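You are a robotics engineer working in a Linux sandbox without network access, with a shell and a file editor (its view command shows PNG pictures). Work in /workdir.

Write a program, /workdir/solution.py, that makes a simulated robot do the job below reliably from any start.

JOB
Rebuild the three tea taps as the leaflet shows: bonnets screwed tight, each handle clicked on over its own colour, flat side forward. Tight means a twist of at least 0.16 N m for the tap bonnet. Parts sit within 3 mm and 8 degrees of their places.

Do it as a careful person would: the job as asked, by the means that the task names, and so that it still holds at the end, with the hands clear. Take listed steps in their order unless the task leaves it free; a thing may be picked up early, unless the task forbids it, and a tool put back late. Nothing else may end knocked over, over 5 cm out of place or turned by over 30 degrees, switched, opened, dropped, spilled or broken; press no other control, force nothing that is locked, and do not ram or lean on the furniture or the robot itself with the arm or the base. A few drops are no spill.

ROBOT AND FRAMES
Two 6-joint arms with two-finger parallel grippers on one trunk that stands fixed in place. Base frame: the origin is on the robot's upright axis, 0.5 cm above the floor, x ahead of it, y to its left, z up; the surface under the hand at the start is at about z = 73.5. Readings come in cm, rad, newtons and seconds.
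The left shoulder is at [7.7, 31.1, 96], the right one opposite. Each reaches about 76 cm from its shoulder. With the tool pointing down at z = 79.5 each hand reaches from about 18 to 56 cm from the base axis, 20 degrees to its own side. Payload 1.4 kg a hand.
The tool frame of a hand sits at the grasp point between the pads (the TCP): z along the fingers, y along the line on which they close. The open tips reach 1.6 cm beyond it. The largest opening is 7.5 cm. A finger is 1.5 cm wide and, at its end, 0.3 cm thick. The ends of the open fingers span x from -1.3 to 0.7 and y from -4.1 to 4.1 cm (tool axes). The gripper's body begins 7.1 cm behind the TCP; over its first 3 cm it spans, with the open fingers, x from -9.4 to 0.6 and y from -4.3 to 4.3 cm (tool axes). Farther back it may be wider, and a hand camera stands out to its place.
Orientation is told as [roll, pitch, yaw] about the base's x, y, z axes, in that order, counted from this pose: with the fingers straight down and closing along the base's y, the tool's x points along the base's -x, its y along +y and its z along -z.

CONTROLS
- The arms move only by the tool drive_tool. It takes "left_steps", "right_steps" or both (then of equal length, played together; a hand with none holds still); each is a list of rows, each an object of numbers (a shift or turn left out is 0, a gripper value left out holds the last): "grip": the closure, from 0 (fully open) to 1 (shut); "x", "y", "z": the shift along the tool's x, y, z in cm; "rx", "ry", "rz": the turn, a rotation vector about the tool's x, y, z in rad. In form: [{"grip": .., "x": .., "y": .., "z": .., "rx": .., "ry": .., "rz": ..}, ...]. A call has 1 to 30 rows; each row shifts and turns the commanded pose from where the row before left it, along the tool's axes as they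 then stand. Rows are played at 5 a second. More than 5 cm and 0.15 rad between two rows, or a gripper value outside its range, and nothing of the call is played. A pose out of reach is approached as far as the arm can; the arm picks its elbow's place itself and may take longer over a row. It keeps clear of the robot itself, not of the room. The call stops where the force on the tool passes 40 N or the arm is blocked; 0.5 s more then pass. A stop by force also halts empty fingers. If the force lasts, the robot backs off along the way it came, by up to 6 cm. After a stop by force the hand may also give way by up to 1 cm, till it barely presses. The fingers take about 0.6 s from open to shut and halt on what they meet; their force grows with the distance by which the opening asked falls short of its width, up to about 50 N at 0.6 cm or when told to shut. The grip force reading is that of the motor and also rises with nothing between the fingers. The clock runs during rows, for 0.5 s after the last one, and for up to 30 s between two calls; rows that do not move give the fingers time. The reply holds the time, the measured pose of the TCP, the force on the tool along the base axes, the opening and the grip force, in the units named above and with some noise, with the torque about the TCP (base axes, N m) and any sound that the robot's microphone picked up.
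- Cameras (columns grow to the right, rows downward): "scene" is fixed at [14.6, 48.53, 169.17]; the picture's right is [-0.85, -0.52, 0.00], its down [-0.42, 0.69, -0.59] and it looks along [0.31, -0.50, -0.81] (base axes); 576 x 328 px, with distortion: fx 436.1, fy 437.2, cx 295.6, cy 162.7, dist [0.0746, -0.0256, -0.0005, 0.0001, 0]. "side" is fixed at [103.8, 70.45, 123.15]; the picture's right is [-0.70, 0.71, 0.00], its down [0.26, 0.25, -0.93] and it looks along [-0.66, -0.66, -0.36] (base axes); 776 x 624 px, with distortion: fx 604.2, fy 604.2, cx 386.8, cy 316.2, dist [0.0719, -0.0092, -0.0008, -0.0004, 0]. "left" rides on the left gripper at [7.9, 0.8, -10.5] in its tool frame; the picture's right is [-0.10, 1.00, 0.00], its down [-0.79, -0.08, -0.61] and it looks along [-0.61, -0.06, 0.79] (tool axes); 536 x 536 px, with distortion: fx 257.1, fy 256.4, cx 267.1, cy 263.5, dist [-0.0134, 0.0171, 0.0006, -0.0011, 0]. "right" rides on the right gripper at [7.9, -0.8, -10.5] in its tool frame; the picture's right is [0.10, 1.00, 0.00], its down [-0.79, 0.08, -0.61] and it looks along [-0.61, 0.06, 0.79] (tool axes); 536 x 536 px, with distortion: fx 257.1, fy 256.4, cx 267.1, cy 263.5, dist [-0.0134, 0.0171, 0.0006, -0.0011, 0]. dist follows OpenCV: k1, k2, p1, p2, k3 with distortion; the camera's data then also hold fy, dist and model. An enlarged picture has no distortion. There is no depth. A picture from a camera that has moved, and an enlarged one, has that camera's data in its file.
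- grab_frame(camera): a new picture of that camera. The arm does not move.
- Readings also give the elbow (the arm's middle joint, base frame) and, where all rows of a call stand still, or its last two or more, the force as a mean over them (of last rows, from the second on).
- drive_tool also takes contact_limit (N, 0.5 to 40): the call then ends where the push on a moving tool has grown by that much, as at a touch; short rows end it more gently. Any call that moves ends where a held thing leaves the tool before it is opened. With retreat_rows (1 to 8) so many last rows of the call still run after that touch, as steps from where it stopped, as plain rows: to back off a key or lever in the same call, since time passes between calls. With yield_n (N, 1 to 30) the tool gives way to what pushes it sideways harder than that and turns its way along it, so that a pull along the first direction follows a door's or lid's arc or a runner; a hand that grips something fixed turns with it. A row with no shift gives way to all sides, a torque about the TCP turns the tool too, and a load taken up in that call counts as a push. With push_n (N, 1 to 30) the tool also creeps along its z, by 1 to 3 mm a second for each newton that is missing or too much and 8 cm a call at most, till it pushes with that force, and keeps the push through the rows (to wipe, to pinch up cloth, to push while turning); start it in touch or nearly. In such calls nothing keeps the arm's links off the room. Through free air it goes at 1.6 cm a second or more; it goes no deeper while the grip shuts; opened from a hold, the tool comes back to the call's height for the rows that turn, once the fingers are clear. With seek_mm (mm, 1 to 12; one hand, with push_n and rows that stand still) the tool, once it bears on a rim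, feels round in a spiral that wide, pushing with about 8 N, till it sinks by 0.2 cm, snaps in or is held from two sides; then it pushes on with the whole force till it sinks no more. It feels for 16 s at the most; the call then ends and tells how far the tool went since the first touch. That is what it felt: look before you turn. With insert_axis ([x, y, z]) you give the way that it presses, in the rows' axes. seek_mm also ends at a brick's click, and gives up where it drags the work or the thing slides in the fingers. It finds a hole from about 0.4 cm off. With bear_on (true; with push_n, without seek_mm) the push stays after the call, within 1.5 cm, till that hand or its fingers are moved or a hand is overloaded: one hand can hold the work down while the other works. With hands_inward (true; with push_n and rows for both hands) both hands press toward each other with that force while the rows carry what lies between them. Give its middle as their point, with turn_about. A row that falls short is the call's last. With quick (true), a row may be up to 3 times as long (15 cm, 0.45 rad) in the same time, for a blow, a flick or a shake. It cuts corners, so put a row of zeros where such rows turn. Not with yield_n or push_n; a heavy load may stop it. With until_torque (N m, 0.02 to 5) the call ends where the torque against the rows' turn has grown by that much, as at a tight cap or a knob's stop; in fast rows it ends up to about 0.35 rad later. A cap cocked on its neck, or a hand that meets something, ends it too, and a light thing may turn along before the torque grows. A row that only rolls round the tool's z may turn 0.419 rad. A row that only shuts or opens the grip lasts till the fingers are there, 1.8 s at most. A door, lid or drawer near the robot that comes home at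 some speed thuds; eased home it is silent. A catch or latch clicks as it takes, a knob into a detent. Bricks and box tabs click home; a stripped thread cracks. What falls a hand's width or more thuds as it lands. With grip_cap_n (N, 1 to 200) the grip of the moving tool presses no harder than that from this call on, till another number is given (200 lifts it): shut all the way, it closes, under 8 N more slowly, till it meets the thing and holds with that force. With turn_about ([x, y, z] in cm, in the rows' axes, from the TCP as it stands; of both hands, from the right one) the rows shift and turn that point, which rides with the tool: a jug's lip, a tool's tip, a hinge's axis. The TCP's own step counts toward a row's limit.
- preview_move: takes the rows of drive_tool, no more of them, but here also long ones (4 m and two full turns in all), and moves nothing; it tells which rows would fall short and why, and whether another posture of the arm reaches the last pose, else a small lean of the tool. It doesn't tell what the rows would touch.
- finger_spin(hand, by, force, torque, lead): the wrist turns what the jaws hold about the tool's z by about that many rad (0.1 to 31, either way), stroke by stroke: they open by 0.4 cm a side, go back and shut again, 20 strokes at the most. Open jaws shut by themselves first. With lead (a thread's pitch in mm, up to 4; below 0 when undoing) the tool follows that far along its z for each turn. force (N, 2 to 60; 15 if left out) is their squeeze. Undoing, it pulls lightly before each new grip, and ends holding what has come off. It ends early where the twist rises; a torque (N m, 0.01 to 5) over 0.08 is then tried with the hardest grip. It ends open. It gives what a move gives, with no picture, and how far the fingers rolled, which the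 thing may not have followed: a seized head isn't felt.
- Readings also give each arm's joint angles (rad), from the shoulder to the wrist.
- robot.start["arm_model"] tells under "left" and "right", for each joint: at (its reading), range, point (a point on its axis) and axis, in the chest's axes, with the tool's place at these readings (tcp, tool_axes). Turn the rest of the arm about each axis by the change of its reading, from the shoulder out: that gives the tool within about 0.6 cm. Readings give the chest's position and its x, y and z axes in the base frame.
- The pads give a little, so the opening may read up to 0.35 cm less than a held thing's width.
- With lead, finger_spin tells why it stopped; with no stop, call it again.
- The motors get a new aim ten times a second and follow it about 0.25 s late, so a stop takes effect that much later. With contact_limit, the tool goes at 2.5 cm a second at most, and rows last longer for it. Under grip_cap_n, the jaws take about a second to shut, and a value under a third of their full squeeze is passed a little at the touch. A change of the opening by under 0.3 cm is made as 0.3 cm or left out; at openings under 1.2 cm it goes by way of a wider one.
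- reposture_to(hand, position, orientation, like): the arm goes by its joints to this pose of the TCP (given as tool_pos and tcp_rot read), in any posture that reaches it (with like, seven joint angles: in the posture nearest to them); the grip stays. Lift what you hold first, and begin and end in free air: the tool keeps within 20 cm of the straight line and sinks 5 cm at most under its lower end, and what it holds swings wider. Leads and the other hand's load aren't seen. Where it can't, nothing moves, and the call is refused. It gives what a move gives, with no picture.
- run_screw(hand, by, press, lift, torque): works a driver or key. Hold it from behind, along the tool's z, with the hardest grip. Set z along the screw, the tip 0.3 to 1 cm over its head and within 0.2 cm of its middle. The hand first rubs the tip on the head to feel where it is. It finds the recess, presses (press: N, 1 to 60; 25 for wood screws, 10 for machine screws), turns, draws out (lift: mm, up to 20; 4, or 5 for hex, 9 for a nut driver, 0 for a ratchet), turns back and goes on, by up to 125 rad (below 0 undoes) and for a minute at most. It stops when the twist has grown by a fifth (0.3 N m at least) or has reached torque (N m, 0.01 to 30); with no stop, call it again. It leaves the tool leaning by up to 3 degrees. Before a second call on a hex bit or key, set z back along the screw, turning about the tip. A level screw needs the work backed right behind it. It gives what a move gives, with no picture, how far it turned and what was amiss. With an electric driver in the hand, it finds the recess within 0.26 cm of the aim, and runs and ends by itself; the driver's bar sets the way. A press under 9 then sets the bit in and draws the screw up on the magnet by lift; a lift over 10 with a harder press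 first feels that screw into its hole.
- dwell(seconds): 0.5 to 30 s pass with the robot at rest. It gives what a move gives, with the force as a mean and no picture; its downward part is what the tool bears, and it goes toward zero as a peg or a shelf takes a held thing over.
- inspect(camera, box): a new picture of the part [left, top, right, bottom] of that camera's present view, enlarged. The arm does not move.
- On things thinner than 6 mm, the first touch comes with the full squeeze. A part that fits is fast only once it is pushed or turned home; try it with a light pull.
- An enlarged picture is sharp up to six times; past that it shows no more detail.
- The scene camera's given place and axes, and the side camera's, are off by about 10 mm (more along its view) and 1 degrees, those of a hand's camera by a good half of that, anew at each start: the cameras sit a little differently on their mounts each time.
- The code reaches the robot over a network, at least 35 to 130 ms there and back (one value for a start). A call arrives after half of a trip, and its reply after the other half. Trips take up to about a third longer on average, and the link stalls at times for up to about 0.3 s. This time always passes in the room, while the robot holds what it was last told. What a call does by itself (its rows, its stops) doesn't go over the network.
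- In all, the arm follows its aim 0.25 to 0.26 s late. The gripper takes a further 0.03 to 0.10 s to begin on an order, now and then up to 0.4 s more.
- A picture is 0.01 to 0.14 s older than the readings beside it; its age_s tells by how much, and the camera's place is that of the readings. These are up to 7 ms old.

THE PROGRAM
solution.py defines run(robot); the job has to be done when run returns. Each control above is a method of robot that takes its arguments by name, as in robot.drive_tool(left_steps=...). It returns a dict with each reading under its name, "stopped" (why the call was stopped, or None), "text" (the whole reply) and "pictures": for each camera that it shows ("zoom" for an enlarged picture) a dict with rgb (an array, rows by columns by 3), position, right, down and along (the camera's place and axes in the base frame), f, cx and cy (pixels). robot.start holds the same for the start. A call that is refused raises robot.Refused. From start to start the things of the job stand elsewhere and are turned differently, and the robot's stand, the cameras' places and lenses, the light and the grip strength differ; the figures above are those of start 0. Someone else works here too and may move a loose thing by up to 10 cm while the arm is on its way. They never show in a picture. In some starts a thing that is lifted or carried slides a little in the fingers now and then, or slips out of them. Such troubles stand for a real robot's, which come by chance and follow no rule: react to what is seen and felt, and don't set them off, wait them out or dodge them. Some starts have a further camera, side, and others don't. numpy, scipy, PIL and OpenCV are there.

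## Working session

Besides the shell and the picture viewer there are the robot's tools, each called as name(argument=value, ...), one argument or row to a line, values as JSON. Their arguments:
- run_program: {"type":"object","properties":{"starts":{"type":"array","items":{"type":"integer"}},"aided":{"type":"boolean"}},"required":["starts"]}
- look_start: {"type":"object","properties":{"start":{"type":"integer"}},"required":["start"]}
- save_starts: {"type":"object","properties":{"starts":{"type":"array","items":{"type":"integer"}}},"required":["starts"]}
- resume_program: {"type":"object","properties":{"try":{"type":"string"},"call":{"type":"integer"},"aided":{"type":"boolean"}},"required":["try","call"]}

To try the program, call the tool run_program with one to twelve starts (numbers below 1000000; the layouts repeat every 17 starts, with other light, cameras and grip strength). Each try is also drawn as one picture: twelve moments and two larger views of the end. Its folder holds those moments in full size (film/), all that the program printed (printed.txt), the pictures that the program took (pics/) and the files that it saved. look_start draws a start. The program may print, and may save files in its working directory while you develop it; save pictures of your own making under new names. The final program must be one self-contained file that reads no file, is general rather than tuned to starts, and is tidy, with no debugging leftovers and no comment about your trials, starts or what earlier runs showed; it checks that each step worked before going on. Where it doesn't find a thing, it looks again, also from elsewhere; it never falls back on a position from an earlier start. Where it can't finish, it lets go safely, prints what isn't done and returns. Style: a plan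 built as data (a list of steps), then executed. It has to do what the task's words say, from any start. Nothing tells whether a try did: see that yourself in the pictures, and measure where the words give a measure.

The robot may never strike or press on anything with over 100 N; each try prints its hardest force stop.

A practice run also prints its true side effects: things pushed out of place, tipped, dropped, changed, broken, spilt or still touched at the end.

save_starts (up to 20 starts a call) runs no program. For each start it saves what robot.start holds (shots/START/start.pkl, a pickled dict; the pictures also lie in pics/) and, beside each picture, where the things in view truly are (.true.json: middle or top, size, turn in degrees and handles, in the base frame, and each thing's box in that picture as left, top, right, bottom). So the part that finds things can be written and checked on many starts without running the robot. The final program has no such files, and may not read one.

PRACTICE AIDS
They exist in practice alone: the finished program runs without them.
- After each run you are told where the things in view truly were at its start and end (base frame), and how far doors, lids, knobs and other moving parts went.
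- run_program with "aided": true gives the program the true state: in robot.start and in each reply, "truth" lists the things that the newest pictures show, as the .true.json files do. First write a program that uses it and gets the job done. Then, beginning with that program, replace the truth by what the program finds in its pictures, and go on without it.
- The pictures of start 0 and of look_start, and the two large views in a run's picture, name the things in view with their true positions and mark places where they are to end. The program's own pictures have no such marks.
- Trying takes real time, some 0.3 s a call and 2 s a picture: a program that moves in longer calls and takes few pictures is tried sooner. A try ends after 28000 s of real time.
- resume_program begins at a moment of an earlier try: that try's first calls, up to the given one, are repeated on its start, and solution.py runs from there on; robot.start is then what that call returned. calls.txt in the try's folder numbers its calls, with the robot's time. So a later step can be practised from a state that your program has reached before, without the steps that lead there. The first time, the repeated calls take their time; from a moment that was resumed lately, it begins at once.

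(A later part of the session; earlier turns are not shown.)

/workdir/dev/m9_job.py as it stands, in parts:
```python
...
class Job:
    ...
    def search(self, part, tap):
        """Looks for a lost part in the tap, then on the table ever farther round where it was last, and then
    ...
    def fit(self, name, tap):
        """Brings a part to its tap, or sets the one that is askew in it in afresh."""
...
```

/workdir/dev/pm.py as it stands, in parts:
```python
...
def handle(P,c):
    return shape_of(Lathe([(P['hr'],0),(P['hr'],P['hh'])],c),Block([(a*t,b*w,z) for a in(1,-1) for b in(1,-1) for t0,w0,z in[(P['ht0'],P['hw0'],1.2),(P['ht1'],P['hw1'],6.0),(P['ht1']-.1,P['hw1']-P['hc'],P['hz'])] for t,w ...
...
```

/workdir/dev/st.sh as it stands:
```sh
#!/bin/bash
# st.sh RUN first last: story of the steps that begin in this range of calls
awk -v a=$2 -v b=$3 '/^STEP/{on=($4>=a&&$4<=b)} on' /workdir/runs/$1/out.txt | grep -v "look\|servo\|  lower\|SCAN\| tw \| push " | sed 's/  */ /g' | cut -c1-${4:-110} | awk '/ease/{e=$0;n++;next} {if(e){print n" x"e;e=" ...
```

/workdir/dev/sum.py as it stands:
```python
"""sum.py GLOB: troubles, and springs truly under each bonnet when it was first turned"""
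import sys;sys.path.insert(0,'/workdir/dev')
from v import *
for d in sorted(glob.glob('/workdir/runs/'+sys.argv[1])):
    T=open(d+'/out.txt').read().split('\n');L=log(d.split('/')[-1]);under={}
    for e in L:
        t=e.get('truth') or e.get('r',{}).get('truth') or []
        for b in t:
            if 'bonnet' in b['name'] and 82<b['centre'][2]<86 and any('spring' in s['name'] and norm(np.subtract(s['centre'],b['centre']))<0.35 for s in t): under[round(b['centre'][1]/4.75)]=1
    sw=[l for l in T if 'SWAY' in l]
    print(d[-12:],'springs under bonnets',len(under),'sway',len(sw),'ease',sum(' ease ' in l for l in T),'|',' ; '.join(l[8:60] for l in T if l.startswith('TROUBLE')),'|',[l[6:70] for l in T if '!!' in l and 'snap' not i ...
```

run_program(
  starts=[312,313,314,315,316,317,318,319,320,321,322,323],
  aided=true,
)

```text
start 312: the program ran to its end; ended at 1626 s after 1340 calls; force stops 0; side effects: none; picture: runs/031_start312/film.png
truly, at the start (base frame, cm): rubber seat plug middle [38.6, 32.7, 76.1], turned -70.0 degrees; white stem middle [44.3, 34.7, 76.7], turned -70.0 degrees; steel spring middle [49.9, 36.7, 76.1], turned -70.0 degrees; rubber seat plug middle [40.4, 27.5, 76.1], turned -70.0 degrees; white stem middle [46.1, 29.5, 76.7], turned -70.0 degrees; steel spring middle [51.7, 31.5, 76.1], turned -70.0 degrees; rubber seat plug middle [42.3, 22.3, 76.1], turned -70.0 degrees; white stem middle [47.9, 24.3, 76.7], turned -70.0 degrees; steel spring middle [53.6, 26.3, 76.1], turned -70.0 degrees; tap bonnet middle [44.8, -21.1, 76.2], turned -93.0 degrees; red tap handle middle [54.0, -27.0, 77.9], turned -93.0 degrees; tap bonnet middle [44.5, -26.6, 76.2], turned -93.0 degrees; yellow tap handle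 middle [53.8, -32.5, 77.9], turned -93.0 degrees; tap bonnet middle [44.3, -32.1, 76.2], turned -93.0 degrees; green tap handle middle [54.3, -21.5, 77.9], turned -93.0 degrees; kitchen roll middle [55.3, 50.3, 85.4], turned -87.0 degrees
truly, at the end (base frame, cm): rubber seat plug middle [48.0, 9.4, 81.9], turned -108.0 degrees; white stem middle [48.1, 9.4, 84.5], turned -104.0 degrees; steel spring middle [48.2, 9.4, 84.2], turned -133.0 degrees; rubber seat plug middle [48.6, -0.1, 81.9], turned -107.0 degrees; white stem middle [48.6, -0.1, 84.5], turned -96.0 degrees; steel spring middle [49.1, -9.6, 84.2], turned -138.0 degrees; rubber seat plug middle [49.1, -9.6, 81.9], turned -96.0 degrees; white stem middle [49.1, -9.6, 84.5], turned -108.0 degrees; steel spring middle [48.6, -0.2, 84.2], turned -146.0 degrees; tap bonnet middle [48.1, 9.4, 84.2], turned -90.0 degrees; red tap handle middle [48.1, 9.4, 88.9], turned -88.0 degrees; tap bonnet middle [48.6, -0.1, 84.2], turned -87.0 degrees; yellow tap handle middle [48.6, -0.1, 88.9], turned -87.0 degrees; tap bonnet middle [49.1, -9.6, 84.2], turned -69.0 degrees; green tap handle middle [49.1, -9.6, 88.9], turned -87.0 degrees; blue drain board middle [46.1, 29.4, 74.5], turned -70.0 degrees

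start 313: the program ran to its end; ended at 1641 s after 1401 calls; force stops 0; side effects: none; picture: runs/031_start313/film.png
truly, at the start (base frame, cm): rubber seat plug middle [34.0, 33.2, 76.9], turned -86.0 degrees; white stem middle [40.0, 33.6, 77.5], turned -86.0 degrees; steel spring middle [45.9, 34.1, 76.9], turned -86.0 degrees; rubber seat plug middle [34.4, 27.7, 76.9], turned -86.0 degrees; white stem middle [40.4, 28.2, 77.5], turned -86.0 degrees; steel spring middle [46.3, 28.6, 76.9], turned -86.0 degrees; rubber seat plug middle [34.8, 22.2, 76.9], turned -86.0 degrees; white stem middle [40.8, 22.7, 77.5], turned -86.0 degrees; steel spring middle [46.7, 23.1, 76.9], turned -86.0 degrees; tap bonnet middle [51.5, -17.7, 77.0], turned -82.0 degrees; red tap handle middle [61.7, -21.8, 78.7], turned -82.0 degrees; tap bonnet middle [52.3, -23.2, 77.0], turned -82.0 degrees; yellow tap handle middle [62.5, -27.3, 78.7], turned -82.0 degrees; tap bonnet middle [53.1, -28.6, 77.0], turned -82.0 degrees; green tap handle middle [60.9, -16.4, 78.7], turned -82.0 degrees; kitchen roll middle [57.8, 52.2, 86.2], turned -85.0 degrees
truly, at the end (base frame, cm): rubber seat plug middle [52.6, 1.6, 82.7], turned 173.0 degrees; white stem middle [51.7, 11.0, 85.3], turned -113.0 degrees; steel spring middle [51.8, 11.0, 85.0], turned -146.0 degrees; rubber seat plug middle [51.7, 11.0, 82.7], turned -115.0 degrees; white stem middle [52.5, 1.6, 85.3], turned -121.0 degrees; steel spring middle [52.6, 1.5, 85.0], turned -117.0 degrees; rubber seat plug middle [53.4, -8.0, 82.7], turned -120.0 degrees; white stem middle [53.3, -7.9, 85.3], turned -64.0 degrees; steel spring middle [53.3, -7.9, 85.0], turned -105.0 degrees; tap bonnet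 middle [53.3, -7.9, 85.0], turned -81.0 degrees; red tap handle middle [51.7, 11.0, 89.7], turned -85.0 degrees; tap bonnet middle [52.5, 1.6, 85.0], turned -61.0 degrees; yellow tap handle middle [52.5, 1.6, 89.7], turned -85.0 degrees; tap bonnet middle [51.7, 11.0, 85.0], turned -43.0 degrees; green tap handle middle [53.3, -7.9, 89.7], turned -85.0 degrees; blue drain board middle [40.3, 28.2, 75.3], turned -86.0 degrees

start 314: the program ran to its end; ended at 3232 s after 2763 calls; force stops 0; side effects: tap spring2 on the floor; picture: runs/031_start314/film.png
truly, at the start (base frame, cm): rubber seat plug middle [41.1, 36.0, 76.7], turned -106.0 degrees; white stem middle [46.8, 34.4, 77.4], turned -106.0 degrees; steel spring middle [52.6, 32.7, 76.7], turned -106.0 degrees; rubber seat plug middle [39.5, 30.8, 76.7], turned -106.0 degrees; white stem middle [45.3, 29.1, 77.4], turned -106.0 degrees; steel spring middle [51.0, 27.4, 76.7], turned -106.0 degrees; rubber seat plug middle [38.0, 25.5, 76.7], turned -106.0 degrees; white stem middle [43.7, 23.8, 77.4], turned -106.0 degrees; steel spring middle [49.5, 22.1, 76.7], turned -106.0 degrees; tap bonnet middle [55.1, -19.9, 76.8], turned -79.0 degrees; red tap handle middle [65.5, -23.5, 78.5], turned -79.0 degrees; tap bonnet middle [56.2, -25.3, 76.8], turned -79.0 degrees; yellow tap handle middle [66.6, -28.8, 78.5], turned -79.0 degrees; tap bonnet middle [57.3, -30.7, 76.8], turned -79.0 degrees; green tap handle middle [64.4, -18.1, 78.5], turned -79.0 degrees; kitchen roll middle [55.2, 49.3, 86.0], turned -86.0 degrees
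truly, at the end (base frame, cm): rubber seat plug middle [48.9, -1.2, 82.5], turned -159.0 degrees; white stem middle [49.5, -10.8, 85.2], turned 169.0 degrees; steel spring middle [48.9, -1.3, 84.8], turned 166.0 degrees; rubber seat plug middle [48.4, 8.2, 82.5], turned -133.0 degrees; white stem middle [48.9, -1.2, 85.2], turned -152.0 degrees; steel spring middle [49.4, -10.8, 84.8], turned -156.0 degrees; rubber seat plug middle [49.5, -10.7, 82.5], turned -135.0 degrees; white stem middle [48.4, 8.2, 85.2], turned -137.0 degrees; steel spring middle [-44.3, 7.2, 1.3], turned -129.0 degrees; tap bonnet middle [54.7, -20.1, 76.8], turned -78.0 degrees; red tap handle middle [65.1, -23.6, 78.5], turned -78.0 degrees; tap bonnet middle [49.5, -10.7, 84.8], turned -24.0 degrees; yellow tap handle middle [48.9, -1.2, 89.6], turned -88.0 degrees; tap bonnet middle [48.9, -1.2, 84.9], turned 0.0 degrees; green tap handle middle [49.5, -10.7, 89.6], turned -86.0 degrees; blue drain board middle [45.3, 28.9, 75.1], turned -107.0 degrees
Giving up on a step: no spring for the red tap is to be found
Not done: fit red spring
Not done: fit red bonnet
Not done: tighten red bonnet
Not done: fit red handle
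Not done: click red handle

start 315: the program ran to its end; ended at 1614 s after 1454 calls; force stops 0; side effects: none; picture: runs/031_start315/film.png
truly, at the start (base frame, cm): rubber seat plug middle [39.2, 31.5, 76.5], turned -89.0 degrees; white stem middle [45.2, 31.6, 77.1], turned -89.0 degrees; steel spring middle [51.2, 31.8, 76.5], turned -89.0 degrees; rubber seat plug middle [39.3, 26.0, 76.5], turned -89.0 degrees; white stem middle [45.3, 26.1, 77.1], turned -89.0 degrees; steel spring middle [51.3, 26.3, 76.5], turned -89.0 degrees; rubber seat plug middle [39.4, 20.5, 76.5], turned -89.0 degrees; white stem middle [45.4, 20.6, 77.1], turned -89.0 degrees; steel spring middle [51.4, 20.8, 76.5], turned -89.0 degrees; tap bonnet middle [53.0, -23.0, 76.6], turned -96.0 degrees; red tap handle middle [61.8, -29.5, 78.3], turned -96.0 degrees; tap bonnet middle [52.4, -28.5, 76.6], turned -96.0 degrees; yellow tap handle middle [61.3, -34.9, 78.3], turned -96.0 degrees; tap bonnet middle [51.8, -33.9, 76.6], turned -96.0 degrees; green tap handle middle [62.4, -24.0, 78.3], turned -96.0 degrees; kitchen roll middle [57.8, 49.1, 85.8], turned -88.0 degrees
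truly, at the end (base frame, cm): rubber seat plug middle [49.9, 8.2, 82.3], turned -118.0 degrees; white stem middle [49.9, 8.2, 84.9], turned -115.0 degrees; steel spring middle [49.9, 8.2, 84.6], turned -108.0 degrees; rubber seat plug middle [50.3, -1.3, 82.3], turned -88.0 degrees; white stem middle [50.2, -1.3, 84.9], turned -123.0 degrees; steel spring middle [50.7, -10.7, 84.6], turned -127.0 degrees; rubber seat plug middle [50.6, -10.7, 82.3], turned -119.0 degrees; white stem middle [50.6, -10.7, 84.9], turned -82.0 degrees; steel spring middle [50.3, -1.3, 84.6], turned -117.0 degrees; tap bonnet middle [50.6, -10.8, 84.6], turned -75.0 degrees; red tap handle middle [49.9, 8.2, 89.4], turned -88.0 degrees; tap bonnet middle [49.9, 8.2, 84.6], turned -52.0 degrees; yellow tap handle middle [50.3, -1.3, 89.4], turned -89.0 degrees; tap bonnet middle [50.3, -1.3, 84.6], turned -40.0 degrees; green tap handle middle [50.6, -10.8, 89.4], turned -89.0 degrees; blue drain board middle [45.3, 26.1, 74.9], turned -89.0 degrees

start 316: the program ran to its end; ended at 2893 s after 2062 calls; force stops 0; side effects: none; picture: runs/031_start316/film.png
truly, at the start (base frame, cm): rubber seat plug middle [52.2, 29.7, 77.1], turned -102.0 degrees; white stem middle [58.0, 28.5, 77.7], turned -102.0 degrees; steel spring middle [63.9, 27.3, 77.1], turned -102.0 degrees; rubber seat plug middle [51.1, 24.3, 77.1], turned -102.0 degrees; white stem middle [56.9, 23.1, 77.7], turned -102.0 degrees; steel spring middle [62.8, 21.9, 77.1], turned -102.0 degrees; rubber seat plug middle [50.0, 18.9, 77.1], turned -102.0 degrees; white stem middle [55.8, 17.7, 77.7], turned -102.0 degrees; steel spring middle [61.7, 16.6, 77.1], turned -102.0 degrees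; tap bonnet middle [42.5, -26.3, 77.2], turned -115.0 degrees; red tap handle middle [48.7, -35.4, 78.9], turned -115.0 degrees; tap bonnet middle [40.1, -31.3, 77.2], turned -115.0 degrees; yellow tap handle middle [46.4, -40.3, 78.9], turned -115.0 degrees; tap bonnet middle [37.8, -36.3, 77.2], turned -115.0 degrees; green tap handle middle [51.1, -30.4, 78.9], turned -115.0 degrees; blue peg board middle [44.6, -33.5, 75.8], turned -115.0 degrees
truly, at the end (base frame, cm): rubber seat plug middle [50.5, -13.1, 82.9], turned -140.0 degrees; white stem middle [32.1, -16.7, 75.6], turned 108.0 degrees; steel spring middle [51.3, 5.9, 85.2], turned -113.0 degrees; rubber seat plug middle [50.9, -3.6, 82.9], turned -133.0 degrees; white stem middle [50.9, -3.6, 85.5], turned -128.0 degrees; steel spring middle [50.0, -13.3, 84.9], turned -74.0 degrees; rubber seat plug middle [51.3, 5.9, 82.9], turned -122.0 degrees; white stem middle [51.3, 5.9, 85.5], turned -121.0 degrees; steel spring middle [51.0, -3.7, 85.2], turned -131.0 degrees; tap bonnet middle [51.3, 5.9, 85.2], turned -108.0 degrees; red tap handle middle [51.3, 5.9, 89.9], turned -93.0 degrees; tap bonnet middle [50.9, -3.6, 85.2], turned -100.0 degrees; yellow tap handle middle [50.9, -3.6, 89.9], turned -94.0 degrees; tap bonnet middle [37.8, -36.4, 77.2], turned -115.0 degrees; green tap handle middle [51.0, -30.4, 78.9], turned -115.0 degrees; blue peg board middle [44.6, -33.5, 75.8], turned -115.0 degrees
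Giving up on a step: the stem did not stay where it was laid
Not done: fit green spring
Not done: fit green bonnet
Not done: tighten green bonnet
Not done: fit green handle
Not done: click green handle

start 317: the program ran to its end; ended at 1664 s after 1381 calls; force stops 0; side effects: none; picture: runs/031_start317/film.png
truly, at the start (base frame, cm): rubber seat plug middle [54.9, 26.5, 75.7], turned -97.0 degrees; white stem middle [60.9, 25.8, 76.3], turned -97.0 degrees; steel spring middle [66.9, 25.1, 75.7], turned -97.0 degrees; rubber seat plug middle [54.3, 21.0, 75.7], turned -97.0 degrees; white stem middle [60.3, 20.3, 76.3], turned -97.0 degrees; steel spring middle [66.2, 19.6, 75.7], turned -97.0 degrees; rubber seat plug middle [53.7, 15.6, 75.7], turned -97.0 degrees; white stem middle [59.6, 14.9, 76.3], turned -97.0 degrees; steel spring middle [65.6, 14.2, 75.7], turned -97.0 degrees; tap bonnet middle [41.5, -29.1, 75.8], turned -113.0 degrees; red tap handle middle [48.1, -37.9, 77.5], turned -113.0 degrees; tap bonnet middle [39.4, -34.2, 75.8], turned -113.0 degrees; yellow tap handle middle [46.0, -42.9, 77.5], turned -113.0 degrees; tap bonnet middle [37.2, -39.2, 75.8], turned -113.0 degrees; green tap handle middle [50.3, -32.8, 77.5], turned -113.0 degrees; blue peg board middle [44.0, -36.1, 74.4], turned -113.0 degrees
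truly, at the end (base frame, cm): rubber seat plug middle [49.6, -15.7, 81.5], turned -144.0 degrees; white stem middle [49.6, -15.7, 84.1], turned -144.0 degrees; steel spring middle [49.6, -15.6, 83.8], turned -146.0 degrees; rubber seat plug middle [50.3, -6.2, 81.5], turned -124.0 degrees; white stem middle [50.3, -6.2, 84.1], turned -124.0 degrees; steel spring middle [50.3, -6.3, 83.8], turned -140.0 degrees; rubber seat plug middle [51.0, 3.3, 81.5], turned -112.0 degrees; white stem middle [51.0, 3.2, 84.1], turned -115.0 degrees; steel spring middle [51.0, 3.3, 83.8], turned -124.0 degrees; tap bonnet middle [51.0, 3.3, 83.8], turned -108.0 degrees; red tap handle middle [51.0, 3.3, 88.5], turned -94.0 degrees; tap bonnet middle [50.3, -6.2, 83.8], turned -90.0 degrees; yellow tap handle middle [50.3, -6.2, 88.5], turned -96.0 degrees; tap bonnet middle [49.6, -15.7, 83.8], turned -90.0 degrees; green tap handle middle [49.6, -15.7, 88.5], turned -95.0 degrees; blue peg board middle [43.9, -36.1, 74.4], turned -113.0 degrees

start 318: the program ran to its end; ended at 1661 s after 1397 calls; force stops 0; side effects: none; picture: runs/031_start318/film.png
truly, at the start (base frame, cm): rubber seat plug middle [53.2, 30.0, 76.4], turned -73.0 degrees; white stem middle [58.9, 31.8, 77.0], turned -73.0 degrees; steel spring middle [64.7, 33.6, 76.4], turned -73.0 degrees; rubber seat plug middle [54.9, 24.8, 76.4], turned -73.0 degrees; white stem middle [60.6, 26.6, 77.0], turned -73.0 degrees; steel spring middle [66.3, 28.4, 76.4], turned -73.0 degrees; rubber seat plug middle [56.5, 19.5, 76.4], turned -73.0 degrees; white stem middle [62.2, 21.3, 77.0], turned -73.0 degrees; steel spring middle [68.0, 23.1, 76.4], turned -73.0 degrees; tap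 bonnet middle [37.6, -25.7, 76.5], turned -89.0 degrees; red tap handle middle [47.2, -31.1, 78.2], turned -89.0 degrees; tap bonnet middle [37.7, -31.2, 76.5], turned -89.0 degrees; yellow tap handle middle [47.2, -36.6, 78.2], turned -89.0 degrees; tap bonnet middle [37.7, -36.7, 76.5], turned -89.0 degrees; green tap handle middle [47.1, -25.6, 78.2], turned -89.0 degrees; kitchen roll middle [58.8, 47.5, 85.7], turned -89.0 degrees
truly, at the end (base frame, cm): rubber seat plug middle [50.5, -2.8, 82.2], turned -107.0 degrees; white stem middle [50.4, -2.8, 84.8], turned -129.0 degrees; steel spring middle [50.5, -2.8, 84.5], turned -119.0 degrees; rubber seat plug middle [50.7, -12.2, 82.2], turned -110.0 degrees; white stem middle [50.7, -12.2, 84.8], turned -130.0 degrees; steel spring middle [50.8, -12.3, 84.5], turned -120.0 degrees; white stem middle [50.2, 6.8, 84.8], turned -96.0 degrees; steel spring middle [50.3, 6.7, 84.5], turned -109.0 degrees; tap bonnet middle [50.3, 6.8, 84.5], turned -102.0 degrees; red tap handle middle [50.3, 6.8, 89.2], turned -87.0 degrees; tap bonnet middle [50.5, -2.7, 84.5], turned -97.0 degrees; yellow tap handle middle [50.5, -2.7, 89.2], turned -89.0 degrees; tap bonnet middle [50.7, -12.2, 84.5], turned -71.0 degrees; green tap handle middle [50.7, -12.2, 89.2], turned -89.0 degrees; blue peg board middle [42.6, -31.1, 75.1], turned -89.0 degrees; kitchen roll middle [58.8, 47.5, 85.7], turned -89.0 degrees

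start 319: the program ran to its end; ended at 1662 s after 1407 calls; force stops 0; side effects: none; picture: runs/031_start319/film.png
truly, at the start (base frame, cm): rubber seat plug middle [47.9, 24.7, 75.4], turned -61.0 degrees; white stem middle [53.2, 27.6, 76.1], turned -61.0 degrees; steel spring middle [58.4, 30.6, 75.4], turned -61.0 degrees; rubber seat plug middle [50.6, 19.9, 75.4], turned -61.0 degrees; white stem middle [55.8, 22.8, 76.1], turned -61.0 degrees; steel spring middle [61.1, 25.8, 75.4], turned -61.0 degrees; rubber seat plug middle [53.3, 15.1, 75.4], turned -61.0 degrees; white stem middle [58.5, 18.0, 76.1], turned -61.0 degrees; steel spring middle [63.8, 21.0, 75.4], turned -61.0 degrees; tap bonnet middle [52.0, -22.4, 75.5], turned -89.0 degrees; red tap handle middle [61.7, -27.7, 77.2], turned -89.0 degrees; tap bonnet middle [52.2, -27.9, 75.5], turned -89.0 degrees; yellow tap handle middle [61.8, -33.2, 77.2], turned -89.0 degrees; tap bonnet middle [52.3, -33.4, 75.5], turned -89.0 degrees; green tap handle middle [61.5, -22.2, 77.2], turned -89.0 degrees; kitchen roll middle [62.3, 45.3, 84.7], turned -91.0 degrees
truly, at the end (base frame, cm): rubber seat plug middle [52.1, 5.0, 81.3], turned -81.0 degrees; white stem middle [52.0, -4.5, 83.9], turned -98.0 degrees; steel spring middle [51.7, -13.9, 83.5], turned -119.0 degrees; rubber seat plug middle [51.9, -4.5, 81.3], turned -80.0 degrees; white stem middle [51.8, -14.0, 83.9], turned -92.0 degrees; steel spring middle [51.9, -4.6, 83.6], turned -149.0 degrees; rubber seat plug middle [51.8, -14.1, 81.2], turned -80.0 degrees; white stem middle [52.1, 5.0, 83.9], turned -108.0 degrees; steel spring middle [52.1, 4.9, 83.6], turned -111.0 degrees; tap bonnet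 middle [51.8, -14.0, 83.6], turned -74.0 degrees; red tap handle middle [52.1, 5.0, 88.3], turned -90.0 degrees; tap bonnet middle [52.1, 5.0, 83.6], turned -39.0 degrees; yellow tap handle middle [51.9, -4.5, 88.3], turned -93.0 degrees; tap bonnet middle [51.9, -4.5, 83.6], turned -45.0 degrees; green tap handle middle [51.8, -14.0, 88.3], turned -91.0 degrees; kitchen roll middle [62.3, 45.3, 84.7], turned -91.0 degrees

start 320: the program ran to its end; ended at 1704 s after 1398 calls; force stops 0; side effects: none; picture: runs/031_start320/film.png
truly, at the start (base frame, cm): rubber seat plug middle [40.7, 32.8, 76.2], turned -47.0 degrees; white stem middle [45.1, 36.9, 76.8], turned -47.0 degrees; steel spring middle [49.5, 41.0, 76.2], turned -47.0 degrees; rubber seat plug middle [44.4, 28.8, 76.2], turned -47.0 degrees; white stem middle [48.8, 32.9, 76.8], turned -47.0 degrees; steel spring middle [53.2, 36.9, 76.2], turned -47.0 degrees; rubber seat plug middle [48.2, 24.7, 76.2], turned -47.0 degrees; white stem middle [52.6, 28.8, 76.8], turned -47.0 degrees; steel spring middle [57.0, 32.9, 76.2], turned -47.0 degrees; tap bonnet middle [50.2, -17.7, 76.3], turned -100.0 degrees; red tap handle middle [58.7, -24.7, 78.0], turned -100.0 degrees; tap bonnet middle [49.3, -23.1, 76.3], turned -100.0 degrees; yellow tap handle middle [57.8, -30.1, 78.0], turned -100.0 degrees; tap bonnet middle [48.4, -28.5, 76.3], turned -100.0 degrees; green tap handle middle [59.6, -19.3, 78.0], turned -100.0 degrees; kitchen roll middle [55.6, 54.0, 85.5], turned -84.0 degrees
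truly, at the end (base frame, cm): rubber seat plug middle [50.5, 12.7, 82.0], turned -75.0 degrees; white stem middle [50.5, 12.7, 84.6], turned -86.0 degrees; steel spring middle [50.4, 12.7, 84.3], turned -24.0 degrees; rubber seat plug middle [51.5, 3.3, 82.0], turned -74.0 degrees; white stem middle [51.5, 3.3, 84.6], turned -95.0 degrees; steel spring middle [52.6, -6.2, 84.3], turned -114.0 degrees; rubber seat plug middle [52.5, -6.2, 82.0], turned -73.0 degrees; white stem middle [52.5, -6.1, 84.6], turned -84.0 degrees; steel spring middle [51.5, 3.2, 84.3], turned -124.0 degrees; tap bonnet middle [50.5, 12.7, 84.3], turned -81.0 degrees; red tap handle middle [50.5, 12.7, 89.1], turned -83.0 degrees; tap bonnet middle [52.5, -6.2, 84.3], turned -82.0 degrees; yellow tap handle middle [51.5, 3.3, 89.1], turned -85.0 degrees; tap bonnet middle [51.5, 3.3, 84.3], turned -82.0 degrees; green tap handle middle [52.5, -6.2, 89.1], turned -85.0 degrees; blue drain board middle [48.8, 32.9, 74.6], turned -47.0 degrees

start 321: the program ran to its end; ended at 1575 s after 1361 calls; force stops 0; side effects: none; picture: runs/031_start321/film.png
truly, at the start (base frame, cm): rubber seat plug middle [50.6, 37.0, 75.7], turned -117.0 degrees; white stem middle [55.9, 34.2, 76.3], turned -117.0 degrees; steel spring middle [61.3, 31.5, 75.7], turned -117.0 degrees; rubber seat plug middle [48.1, 32.1, 75.7], turned -117.0 degrees; white stem middle [53.4, 29.3, 76.3], turned -117.0 degrees; steel spring middle [58.7, 26.6, 75.7], turned -117.0 degrees; rubber seat plug middle [45.6, 27.2, 75.7], turned -117.0 degrees; white stem middle [50.9, 24.5, 76.3], turned -117.0 degrees; steel spring middle [56.2, 21.7, 75.7], turned -117.0 degrees; tap bonnet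 middle [55.4, -23.4, 75.8], turned -93.0 degrees; red tap handle middle [64.7, -29.3, 77.5], turned -93.0 degrees; tap bonnet middle [55.2, -28.9, 75.8], turned -93.0 degrees; yellow tap handle middle [64.4, -34.8, 77.5], turned -93.0 degrees; tap bonnet middle [55.0, -34.4, 75.8], turned -93.0 degrees; green tap handle middle [64.9, -23.8, 77.5], turned -93.0 degrees; kitchen roll middle [56.7, 49.9, 85.0], turned -86.0 degrees
truly, at the end (base frame, cm): rubber seat plug middle [50.8, -10.1, 81.5], turned 162.0 degrees; white stem middle [49.7, 8.9, 84.1], turned -117.0 degrees; steel spring middle [49.6, 8.9, 83.8], turned -116.0 degrees; rubber seat plug middle [50.2, -0.6, 81.5], turned -156.0 degrees; white stem middle [50.8, -10.1, 84.1], turned -164.0 degrees; steel spring middle [50.8, -10.1, 83.8], turned -156.0 degrees; rubber seat plug middle [49.7, 8.9, 81.5], turned -137.0 degrees; white stem middle [50.2, -0.6, 84.1], turned -144.0 degrees; tap bonnet middle [50.8, -10.1, 83.8], turned -78.0 degrees; red tap handle middle [49.7, 8.9, 88.5], turned -86.0 degrees; tap bonnet middle [49.7, 8.9, 83.8], turned -42.0 degrees; yellow tap handle middle [50.3, -0.6, 88.5], turned -86.0 degrees; tap bonnet middle [50.3, -0.6, 83.8], turned -40.0 degrees; green tap handle middle [50.8, -10.1, 88.5], turned -86.0 degrees; kitchen roll middle [56.7, 49.9, 85.0], turned -86.0 degrees; blue drain board middle [53.4, 29.4, 74.1], turned -117.0 degrees

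start 322: the program ran to its end; ended at 1579 s after 1382 calls; force stops 0; side effects: none; picture: runs/031_start322/film.png
truly, at the start (base frame, cm): rubber seat plug middle [49.3, 36.0, 76.1], turned -99.0 degrees; white stem middle [55.2, 35.1, 76.8], turned -99.0 degrees; steel spring middle [61.1, 34.2, 76.1], turned -99.0 degrees; rubber seat plug middle [48.4, 30.6, 76.1], turned -99.0 degrees; white stem middle [54.4, 29.7, 76.8], turned -99.0 degrees; steel spring middle [60.3, 28.8, 76.1], turned -99.0 degrees; rubber seat plug middle [47.6, 25.1, 76.1], turned -99.0 degrees; white stem middle [53.5, 24.2, 76.8], turned -99.0 degrees; steel spring middle [59.5, 23.3, 76.1], turned -99.0 degrees; tap bonnet middle [46.0, -23.0, 76.2], turned -83.0 degrees; red tap handle middle [56.1, -27.3, 77.9], turned -83.0 degrees; tap bonnet middle [46.7, -28.5, 76.2], turned -83.0 degrees; yellow tap handle middle [56.8, -32.8, 77.9], turned -83.0 degrees; tap bonnet middle [47.4, -34.0, 76.2], turned -83.0 degrees; green tap handle middle [55.4, -21.9, 77.9], turned -83.0 degrees; blue peg board middle [51.7, -27.9, 74.8], turned -83.0 degrees
truly, at the end (base frame, cm): rubber seat plug middle [52.1, -9.0, 81.9], turned -165.0 degrees; white stem middle [52.2, -9.0, 84.6], turned -154.0 degrees; steel spring middle [51.1, 10.0, 84.2], turned -106.0 degrees; rubber seat plug middle [51.6, 0.4, 81.9], turned -135.0 degrees; white stem middle [51.6, 0.4, 84.6], turned -147.0 degrees; steel spring middle [52.2, -8.9, 84.2], turned -147.0 degrees; rubber seat plug middle [51.1, 9.9, 81.9], turned -118.0 degrees; white stem middle [51.0, 10.0, 84.6], turned -118.0 degrees; tap bonnet middle [52.1, -9.0, 84.3], turned -67.0 degrees; red tap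 handle middle [51.1, 9.9, 89.0], turned -87.0 degrees; tap bonnet middle [51.6, 0.5, 84.3], turned -76.0 degrees; yellow tap handle middle [51.6, 0.5, 89.0], turned -79.0 degrees; tap bonnet middle [51.1, 9.9, 84.3], turned -61.0 degrees; green tap handle middle [52.1, -9.0, 89.0], turned -87.0 degrees; blue peg board middle [51.6, -27.9, 74.8], turned -83.0 degrees; kitchen roll middle [58.3, 50.9, 85.4], turned -87.0 degrees

start 323: the program ran to its end; ended at 1584 s after 1386 calls; force stops 0; side effects: none; picture: runs/031_start323/film.png
truly, at the start (base frame, cm): rubber seat plug middle [45.0, 25.1, 76.9], turned -89.0 degrees; white stem middle [51.0, 25.2, 77.5], turned -89.0 degrees; steel spring middle [57.0, 25.2, 76.9], turned -89.0 degrees; rubber seat plug middle [45.1, 19.6, 76.9], turned -89.0 degrees; white stem middle [51.1, 19.7, 77.5], turned -89.0 degrees; steel spring middle [57.1, 19.7, 76.9], turned -89.0 degrees; rubber seat plug middle [45.1, 14.1, 76.9], turned -89.0 degrees; white stem middle [51.1, 14.2, 77.5], turned -89.0 degrees; steel spring middle [57.1, 14.2, 76.9], turned -89.0 degrees; tap bonnet middle [50.8, -27.1, 77.0], turned -61.0 degrees; red tap handle middle [61.7, -27.3, 78.7], turned -61.0 degrees; tap bonnet middle [53.4, -31.9, 77.0], turned -61.0 degrees; yellow tap handle middle [64.4, -32.1, 78.7], turned -61.0 degrees; tap bonnet middle [56.0, -36.7, 77.0], turned -61.0 degrees; green tap handle middle [59.1, -22.5, 78.7], turned -61.0 degrees; kitchen roll middle [60.6, 46.2, 86.2], turned -91.0 degrees
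truly, at the end (base frame, cm): rubber seat plug middle [50.5, 5.8, 82.7], turned -111.0 degrees; white stem middle [50.3, -3.6, 85.3], turned -123.0 degrees; steel spring middle [50.2, -13.1, 85.0], turned -131.0 degrees; rubber seat plug middle [50.3, -3.6, 82.7], turned -114.0 degrees; white stem middle [50.5, 5.8, 85.3], turned -101.0 degrees; steel spring middle [50.4, -3.7, 85.0], turned -120.0 degrees; rubber seat plug middle [50.1, -13.2, 82.7], turned -123.0 degrees; white stem middle [50.1, -13.2, 85.4], turned -112.0 degrees; steel spring middle [50.4, 5.8, 85.0], turned -120.0 degrees; tap bonnet middle [50.4, 5.8, 85.0], turned -21.0 degrees; red tap handle middle [50.4, 5.8, 89.8], turned -91.0 degrees; tap bonnet middle [50.3, -3.7, 85.0], turned -28.0 degrees; yellow tap handle middle [50.3, -3.7, 89.8], turned -91.0 degrees; tap bonnet middle [50.1, -13.2, 85.0], turned -70.0 degrees; green tap handle middle [50.1, -13.2, 89.8], turned -91.0 degrees; kitchen roll middle [60.6, 46.2, 86.2], turned -91.0 degrees
```

```bash
cd /workdir; OMP_NUM_THREADS=1 python3 dev/sum.py '031_*' | cut -c1-420; OMP_NUM_THREADS=1 python3 dev/rel2.py '031_*' | grep -v " -- " | cut -c1-170; grep -n "STEP 2[0-9].*click\|askew\|NOW" runs/031_start322/out.txt | tail -22
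```

```text
031_start312 springs under bonnets 3 sway 4 ease 9 | 379 the spring is not where it was | []
031_start313 springs under bonnets 3 sway 4 ease 11 |  | []
031_start314 springs under bonnets 2 sway 2 ease 9 | 60 the plug is not where it was ; 754 the spring does not go into the yellow tap ; 989 the spring slipped out of the fingers ; 1200 no spring for the red tap is to be found ; 1206 no spring for the red tap is to be found ; 1212 no spring for the red tap is to be found ; 1218 no spring for the red tap is to be found ; 1224 no spring for the red tap is to be found ; 
031_start315 springs under bonnets 3 sway 3 ease 20 |  | []
031_start316 springs under bonnets 2 sway 3 ease 11 | 440 a part did not stay in the green tap ; 496 the stem has moved in the fingers ; 523 the stem has moved in the fingers ; 771 the stem does not go into the green tap ; 832 a part did not stay in the green tap ; 877 the stem did not stay where it was laid | ['412 466.60 None thud']
031_start317 springs under bonnets 3 sway 3 ease 6 | 450 the spring is not where it was | []
031_start318 springs under bonnets 3 sway 3 ease 10 |  | []
031_start319 springs under bonnets 3 sway 4 ease 17 |  | []
031_start320 springs under bonnets 3 sway 3 ease 9 | 1305 the green handle is not clicked on straight ; 1342 the green handle is not clicked on straight | ['1368 1671.00 None pop']
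031_start321 springs under bonnets 3 sway 3 ease 10 |  | []
031_start322 springs under bonnets 3 sway 3 ease 8 |  | []
031_start323 springs under bonnets 3 sway 3 ease 3 | 710 the bonnet is not where it was | []
34 jump [ 0.   -0.01 -0.03] [0.05 0.05 0.07] [0.06 0.12 0.32 0.33]
true [0.05 0.02 0.09] [0.09 0.07 0.08] (array([-0.1,  0. ,  0.1,  0.2,  0.3]), array([ 1, 18, 10,  4,  1]))
434:   NOW [-0.05  0.04  9.02] 0 -29
480:   NOW [-0.02 -0.03  9.42] 0 19
588:   NOW [-0.05 -0.01  8.85] 0 0
627:   NOW [-0.01 -0.03  9.42] 0 10
732:   NOW [-0.03  0.01  8.78] 0 0
772:   NOW [-0.01  0.02  9.37] 0 20
882:   NOW [-0.04  0.03  8.7 ] 0 0
911:   NOW [ 0.05  0.03 11.75] 0 20
912:STEP 20 call 1191 click handle red attempt 0
923:   askew 13.29 0.55 [ 0.08  9.48 11.95]
926:   askew 7.19 0.53 [ 0.11  9.49 11.89]
929:   askew -0.66 0.38 [ 0.09  9.52 11.89]
941:   NOW [-0.03  0.03 11.56] 0 0
971:   NOW [ 0.02  0.01 11.92] 0 9
972:STEP 22 call 1273 click handle yellow attempt 0
983:   askew 0.59 1.81 [ 0.01  0.   11.92]
995:   NOW [ 0.41  0.06 11.19] 0 4
1024:   NOW [ 0.05  0.01 11.92] 0 9
1025:STEP 24 call 1337 click handle green attempt 0
1036:   askew 10.31 0.92 [ 0.08 -9.51 11.93]
1039:   askew 0.10 0.24 [ 0.07 -9.47 11.92]
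1052:   NOW [ 0.01  0.02 11.65] 0 0
```

```bash
cd /workdir && sed -n 968,996p runs/031_start322/out.txt | grep -v "look\|servo" | sed 's/  */ /g' | cut -c1-170; echo; bash dev/st.sh 031_start320 1255 1380 170 | grep -v "push" | cut -c1-170
```

```text
 examine 1272 handle stand 0.66 321 moved [-0.01 0. -0.02] [-0.06 -1.08 -0.24] alt 0 TRUE [51.6, 0.5, 89.1] tilt 0 yaw -78.0 d [0.2 0.1 0.3]
 NOW [ 0.02 0.01 11.92] 0 9
STEP 22 call 1273 click handle yellow attempt 0
 EASIEST right 14 38 0 0.49
 examine 1277 handle stand 0.66 327 moved [-0.01 -0.01 0.01] [ 0.02 -0. 0.07] alt 0 TRUE [51.6, 0.5, 89.1] tilt 0 yaw -78.0 d [0.2 0.1 0.2]
 closed 1284 2.76 [0.05 0.02 0.05]
 examine 1286 handle right 0.53 288 moved [ 0.13 0.03 -0.01] [-0.62 1.77 -8.69] alt 0 TRUE [51.6, 0.5, 89.1] tilt 0 yaw -78.0 d [0.3 0.1 0.3]
 askew 0.59 1.81 [ 0.01 0. 11.92]
 push 1287 6 [-0.09 0.04 -0.07] [2.7 2.4 6.1] 2.76
 push 1288 8 [-0.11 0.02 -0.2 ] [-0.5 1.4 6.7] 2.76
 push 1289 10 [-0.11 0.02 -0.34] [-0.8 0. 12.4] 2.76
 push 1290 12 [-0.14 -0.01 -0.45] [-0.8 -0.2 12.4] 2.76
 push 1291 14 [-0.23 -0.08 -0.57] [ 0.4 -1.5 14.2] 2.76
 !! 1292 1493.00 None snap
 push 1292 16 [-0.16 -0.06 -0.76] [-0.5 0. 16.1] 2.76
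 push 1293 3 [ 0.21 0.01 -0.28] [-3.1 -2.1 4.8] 2.76
 examine 1299 handle stand 0.52 260 moved [ 0.12 0. -0.61] [-0.51 0.8 4.9 ] alt 0 TRUE [51.6, 0.5, 89.0] tilt 0 yaw -79.0 d [ 0.6 0.1 -0.3]
 NOW [ 0.41 0.06 11.19] 0 4
STEP 23 call 1300 fit handle green attempt 0

STEP 24 call 1274 click handle green attempt 0
 EASIEST right 12 38 0 0.27
 examine 1278 handle stand 0.62 327 moved [-0.01 -0.01 0.01] [ 0.04 -0.09 -0.25] alt 0 TRUE [52.5, -6.2, 89.2] tilt 0 yaw -75.0 d [ 0.7 -0.7 -1.2]
 closed 1284 2.78 [0.06 0.13 0. ]
 examine 1286 handle right 0.42 292 moved [0.14 0.01 0.06] [-1.64 1.81 -7.24] alt 0 TRUE [52.5, -6.1, 89.2] tilt 1 yaw -75.0 d [ 0.8 -0.7 -1.1]
 askew 1.51 2.42 [ 0.04 -9.5 11.93]
 examine 1289 handle right 0.42 292 moved [-0.12 -0.04 0.02] [ 0.79 -2.88 1.78] alt 0 TRUE [52.4, -6.2, 89.2] tilt 2 yaw -76.0 d [ 0.7 -0.7 -1.1]
 askew 2.05 2.97 [ 0.07 -9.5 11.98]
 examine 1292 handle right 0.40 287 moved [ 0.06 0.02 -0.01] [-0.22 1.28 -1.48] alt 0 TRUE [52.5, -6.2, 89.2] tilt 1 yaw -78.0 d [ 0.8 -0.6 -1.1]
 askew -1.20 1.02 [ 0.04 -9.48 11.92]
 !! 1298 1598.10 None snap
 examine 1305 handle stand 0.63 288 moved [-0.05 -0.01 -0.04] [-0.2 0.33 7.16] alt 0 TRUE [52.5, -6.2, 89.1] tilt 0 yaw -77.0 d [ 0.8 -0.6 -1.2]
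 NOW [ 0.1 0.01 11.77] 0 6
TROUBLE 1305 the green handle is not clicked on straight
STEP 24 call 1306 click handle green attempt 1
 EASIEST right 12 33 0 0.28
 examine 1316 handle stand 0.60 298 moved [-0.03 -0. -0.01] [-0.05 0.47 0.06] alt 0 TRUE [52.5, -6.2, 89.1] tilt 0 yaw -77.0 d [ 0.6 -0.7 -1. ]
 closed 1323 2.78 [-0.1 -0.02 -0.19]
 examine 1325 handle right 0.42 263 moved [-0.02 -0. 0.01] [-0.74 2.37 -0.51] alt 0 TRUE [52.5, -6.2, 89.1] tilt 0 yaw -77.0 d [ 0.6 -0.7 -1. ]
 askew 6.35 2.73 [-0.13 -9.54 11.79]
 examine 1328 handle right 0.44 256 moved [-0.11 -0. 0.01] [-0.05 2.19 2.49] alt 0 TRUE [52.5, -6.2, 89.1] tilt 0 yaw -78.0 d [ 0.6 -0.7 -1. ]
 askew 6.41 2.74 [-0.14 -9.51 11.81]
 examine 1331 handle right 0.43 255 moved [-0.09 0.02 0.01] [ 1.1 -1.37 2.14] alt 0 TRUE [52.5, -6.2, 89.1] tilt 0 yaw -78.0 d [ 0.7 -0.8 -1.1]
 askew 7.00 0.84 [ 0.08 -9.48 11.81]
 examine 1334 handle right 0.42 269 moved [0.01 0.02 0.01] [ 0.58 -1.02 2.34] alt 0 TRUE [52.5, -6.2, 89.1] tilt 0 yaw -78.0 d [ 0.6 -0.7 -1. ]
 askew 7.63 0.62 [ 0.04 -9.48 11.82]
 examine 1342 handle stand 0.59 292 moved [ 0.06 0.01 -0.03] [ 0.59 -0.48 0.58] alt 0 TRUE [52.5, -6.2, 89.1] tilt 0 yaw -77.0 d [ 0.6 -0.8 -1. ]
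 NOW [-0. -0. 11.77] 0 6
TROUBLE 1342 the green handle is not clicked on straight
STEP 24 call 1343 click handle green attempt 2
 EASIEST right 12 38 0 0.28
 examine 1354 handle stand 0.62 294 moved [ 0.01 -0. 0.02] [ 0.08 -0.41 0.47] alt 0 TRUE [52.5, -6.2, 89.1] tilt 0 yaw -77.0 d [ 0.7 -0.7 -1.1]
 closed 1359 2.78 [ 0.01 -0.03 0.02]
 examine 1361 handle right 0.45 263 moved [-0.04 0. 0.01] [-0.43 2.11 -0.12] alt 0 TRUE [52.5, -6.2, 89.1] tilt 0 yaw -77.0 d [ 0.7 -0.7 -1.1]
 askew 6.76 2.43 [-0.13 -9.52 11.82]
 examine 1364 handle right 0.45 267 moved [-0.09 -0.01 -0. ] [-0.07 2.02 1.16] alt 0 TRUE [52.5, -6.2, 89.1] tilt 0 yaw -78.0 d [ 0.7 -0.7 -1.2]
 askew 5.28 2.34 [-0.14 -9.53 11.84]
 examine 1367 handle right 0.44 276 moved [-0.09 0.03 0. ] [0.38 1.77 2.69] alt 0 TRUE [52.5, -6.2, 89.1] tilt 0 yaw -78.0 d [ 0.8 -0.7 -1.2]
 askew 7.16 2.28 [-0.12 -9.51 11.84]
 !! 1368 1671.00 None pop
 examine 1370 handle right 0.44 271 moved [-0.1 0.04 -0.01] [ 1.44 -1.8 4.11] alt 0 TRUE [52.5, -6.2, 89.1] tilt 2 yaw -83.0 d [ 0.8 -0.6 -1.2]
 askew 6.68 2.14 [ 0.11 -9.44 11.81]
 !! 1377 1679.50 None snap
 examine 1384 handle stand 0.65 288 moved [-0.03 -0.17 -0.04] [ 0.31 0.03 -3.96] alt 0 TRUE [52.5, -6.2, 89.1] tilt 0 yaw -85.0 d [ 0.8 -0.9 -1.1]
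 NOW [ 0.04 -0.02 11.78] 0 -1
END calls 1398 cpu 289.78
```

```bash
cd /workdir && OMP_NUM_THREADS=1 python3 dev/v.py 031_start322 1277 1286 1299 031_start320 1286 -c 4 -h 420
```

```text
(no output)
```

View /workdir/tmp/a.png

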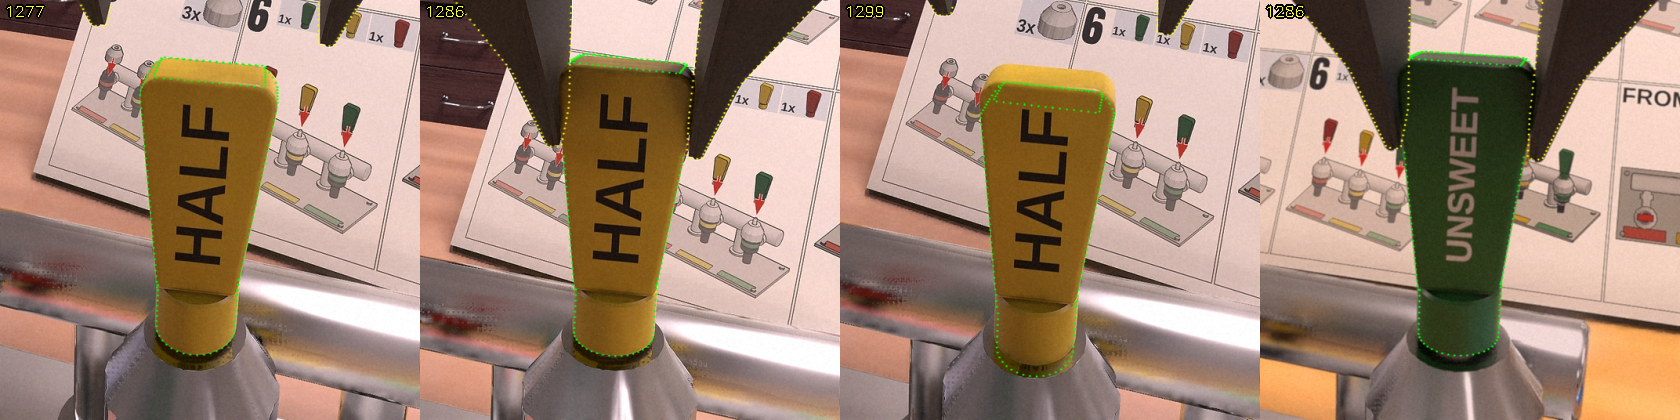

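```bash
cd /workdir && cat > tmp/p5.py <<'EOF'
import glob,re,numpy as np
out=[];fit=[]
for f in sorted(glob.glob('/workdir/runs/03[01]_*/out.txt')):
    T=open(f).read().split('STEP ')
    for s in T:
        if ' click handle' in s[:50] and 'attempt 0' in s[:60]:
            y=[float(x) for x in re.findall(r'examine \d+ handle.*yaw (\S+)',s)];a=[float(x) for x in re.findall(r'askew (\S+)',s)];n=re.findall(r'NOW .* (\S+)\n',s)
            e=re.search(r'EASIEST (\w+) \d+ (\S+) (\S+)',s).groups()
            out.append('%s%s/%s a%s y%s n%s'%(e[0][0],e[1],e[2],[int(round(x)) for x in a],[int(x-y[-1]) for x in y[:-1]],n[-1] if n else ''))
        if ' fit handle' in s[:50] and 'attempt 0' in s[:60]:
            m=[float(x.split()[-1]) for x in re.findall(r'examine \d+ handle (?:left|right).*?\] \[(.*?)\]',s)];n=re.findall(r'NOW .* (\S+)\n',s)
            e=re.search(r'EASIEST (\w+) \d+ (\S+) (\S+)',s).groups()
            fit.append('%s/%s:%d,%s'%(e[1],e[2],sum(m),n[-1] if n else ''))
print(' | '.join(o.replace(' ','',0).replace(', ',',') for o in out));print(' '.join(fit))
EOF
python3 tmp/p5.py
```

```text
l33/0 a[17,0] y[17,17,0] n0 | r28/0 a[12,1] y[11,12,0] n0 | r23/0 a[10,0] y[10,10,1] n0 | l33/0 a[21,0] y[21,21,0] n0 | r33/0 a[10,0] y[10,10,0] n0 | r28/0 a[10,0] y[10,10,0] n0 | l33/0 a[22,0] y[22,22,0] n0 | r33/0 a[9,1] y[9,10,1] n0 | r28/0 a[9,0] y[10,10,1] n0 | l23/0 a[18,0] y[18,18,0] n0 | r43/0 a[9,-1] y[9,9,0] n0 | r33/0 a[9,0] y[10,10,1] n0 | r33/0 a[13,1] y[14,14,1] n-1 | r28/0 a[10,-1] y[11,11,0] n0 | l28/0 a[18,1,0] y[19,19,1,0] n-1 | r43/0 a[12,0] y[11,11,0] n0 | r28/0 a[11,1] y[11,10,0] n-1 | l33/0 a[19,0] y[20,20,0] n0 | r33/0 a[9,0] y[8,8,0] n0 | r28/0 a[9,0] y[9,9,0] n0 | l43/0 a[18,1] y[19,18,1] n0 | r33/0 a[10,0] y[10,10,0] n0 | r23/0 a[11,0] y[11,11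,1] n0 | r43/0 a[22,1] y[22,23,2] n0 | r28/0 a[8,1] y[7,8,1] n0 | r23/0 a[10,0] y[10,10,0] n0 | l23/0 a[21,0] y[21,21,0] n0 | l38/-90 a[18,-1] y[17,18,-1] n0 | r33/0 a[11,0] y[10,10,0] n0 | l18/0 a[20,0] y[19,19,0] n0 | l38/-90 a[20,0] y[22,21,3] n-3 | l28/0 a[19,1] y[19,19,0] n0 | r28/0 a[9,0] y[10,9,0] n0 | r23/0 a[10,1] y[11,11,1] n0 | l23/0 a[19,1] y[19,20,1] n0 | r28/0 a[10,0] y[10,10,0] n0 | r23/0 a[10,0,0] y[9,9,0,0] n0 | l33/0 a[22,-2,0] y[20,20,-2,0] n0 | r43/0 a[8,-7,-6,11] y[7,7,-1,6,10] n0 | r33/0 a[11,1] y[10,10,0] n0 | r33/0 a[8,1] y[10,9,1] n-1 | r23/0 a[9,0,0,0] y[11,9,0,0,0] n0 | l28/0 a[23,0] y[22,22,0] n0 | r33/0 a[9,1] y[11,11,2] n0 | r28/0 a[11,1] y[12,12,1] n0 | l38/0 a[33,0] y[31,31,-1] n-1 | r33/0 a[8,1] y[10,10,2] n0 | l33/0 a[20,1] y[20,20,1] n0 | r28/0 a[11,1] y[11,11,1] n-1 | r18/0 a[10,1] y[11,11,1] n0 | l33/0 a[19,-1] y[17,18,-1] n1 | r33/0 a[12,-1] y[10,10,-1] n0 | r23/0 a[12,0] y[11,11,0] n2 | l33/0 a[22,0] y[22,22,0] n0 | r33/0 a[9,1] y[9,10,1] n-1 | r28/0 a[10,0,1,-1] y[10,9,0,0,0] n0 | l28/0 a[21,-1] y[20,20,-1] n0 | l43/-90 a[4,2,1] y[10,8,4,1] n0 | r38/0 a[2,2,-1] y[2,2,1,-1] n6 | l23/0 a[19,0] y[19,19,0] n0 | r33/0 a[13,0] y[12,12,0] n0 | r28/0 a[9,-2] y[8,8,-2] n0 | l28/0 a[13,7,-1] y[21,21,7,0] n0 | r38/0 a[1] y[1,1] n4 | r28/0 a[10,0] y[10,10,0] n0 | l33/0 a[19,1] y[21,21,1] n0 | r33/0 a[8,1] y[9,9,1] n0 | r23/0 a[11,1] y[11,11,1] n0
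38/0:0,17 28/0:0,11 23/0:0,9 38/0:0,20 28/0:0,10 23/0:0,9 38/0:0,21 38/0:1,8 28/0:0,9 53/0:-1,12 43/0:0,8 33/0:0,9 38/0:1,12 38/0:0,10 48/0:2,18 38/0:0,11 28/0:0,11 43/0:0,19 38/0:0,9 28/0:0,9 38/0:0,19 33/0:0,8 23/0:0,10 38/0:0,21 33/0:0,7 33/0:0,9 48/0:0,21 48/0:1,17 33/0:0,9 48/0:0,19 38/0:0,19 38/0:0,19 33/0:0,9 23/0:0,10 38/0:0,17 33/0:0,10 23/0:0,9 53/0:-1,21 43/0:1,7 33/0:0,10 43/0:2,9 38/0:0,11 43/0:-1,22 33/0:0,9 33/0:0,10 38/0:1,31 33/0:0,8 38/0:1,20 28/0:0,9 23/0:0,10 38/0:1,18 28/0:0,10 23/0:0,11 38/0:0,22 38/0:0,8 28/0:0,9 53/0:-1,19 43/0:0,9 33/0:0,8 43/0:0,19 38/0:0,13 38/0:0,8 43/0:0,20 38/0:0,9 28/0:0,9 38/0:0,20 38/0:0,8 28/0:0,11
```

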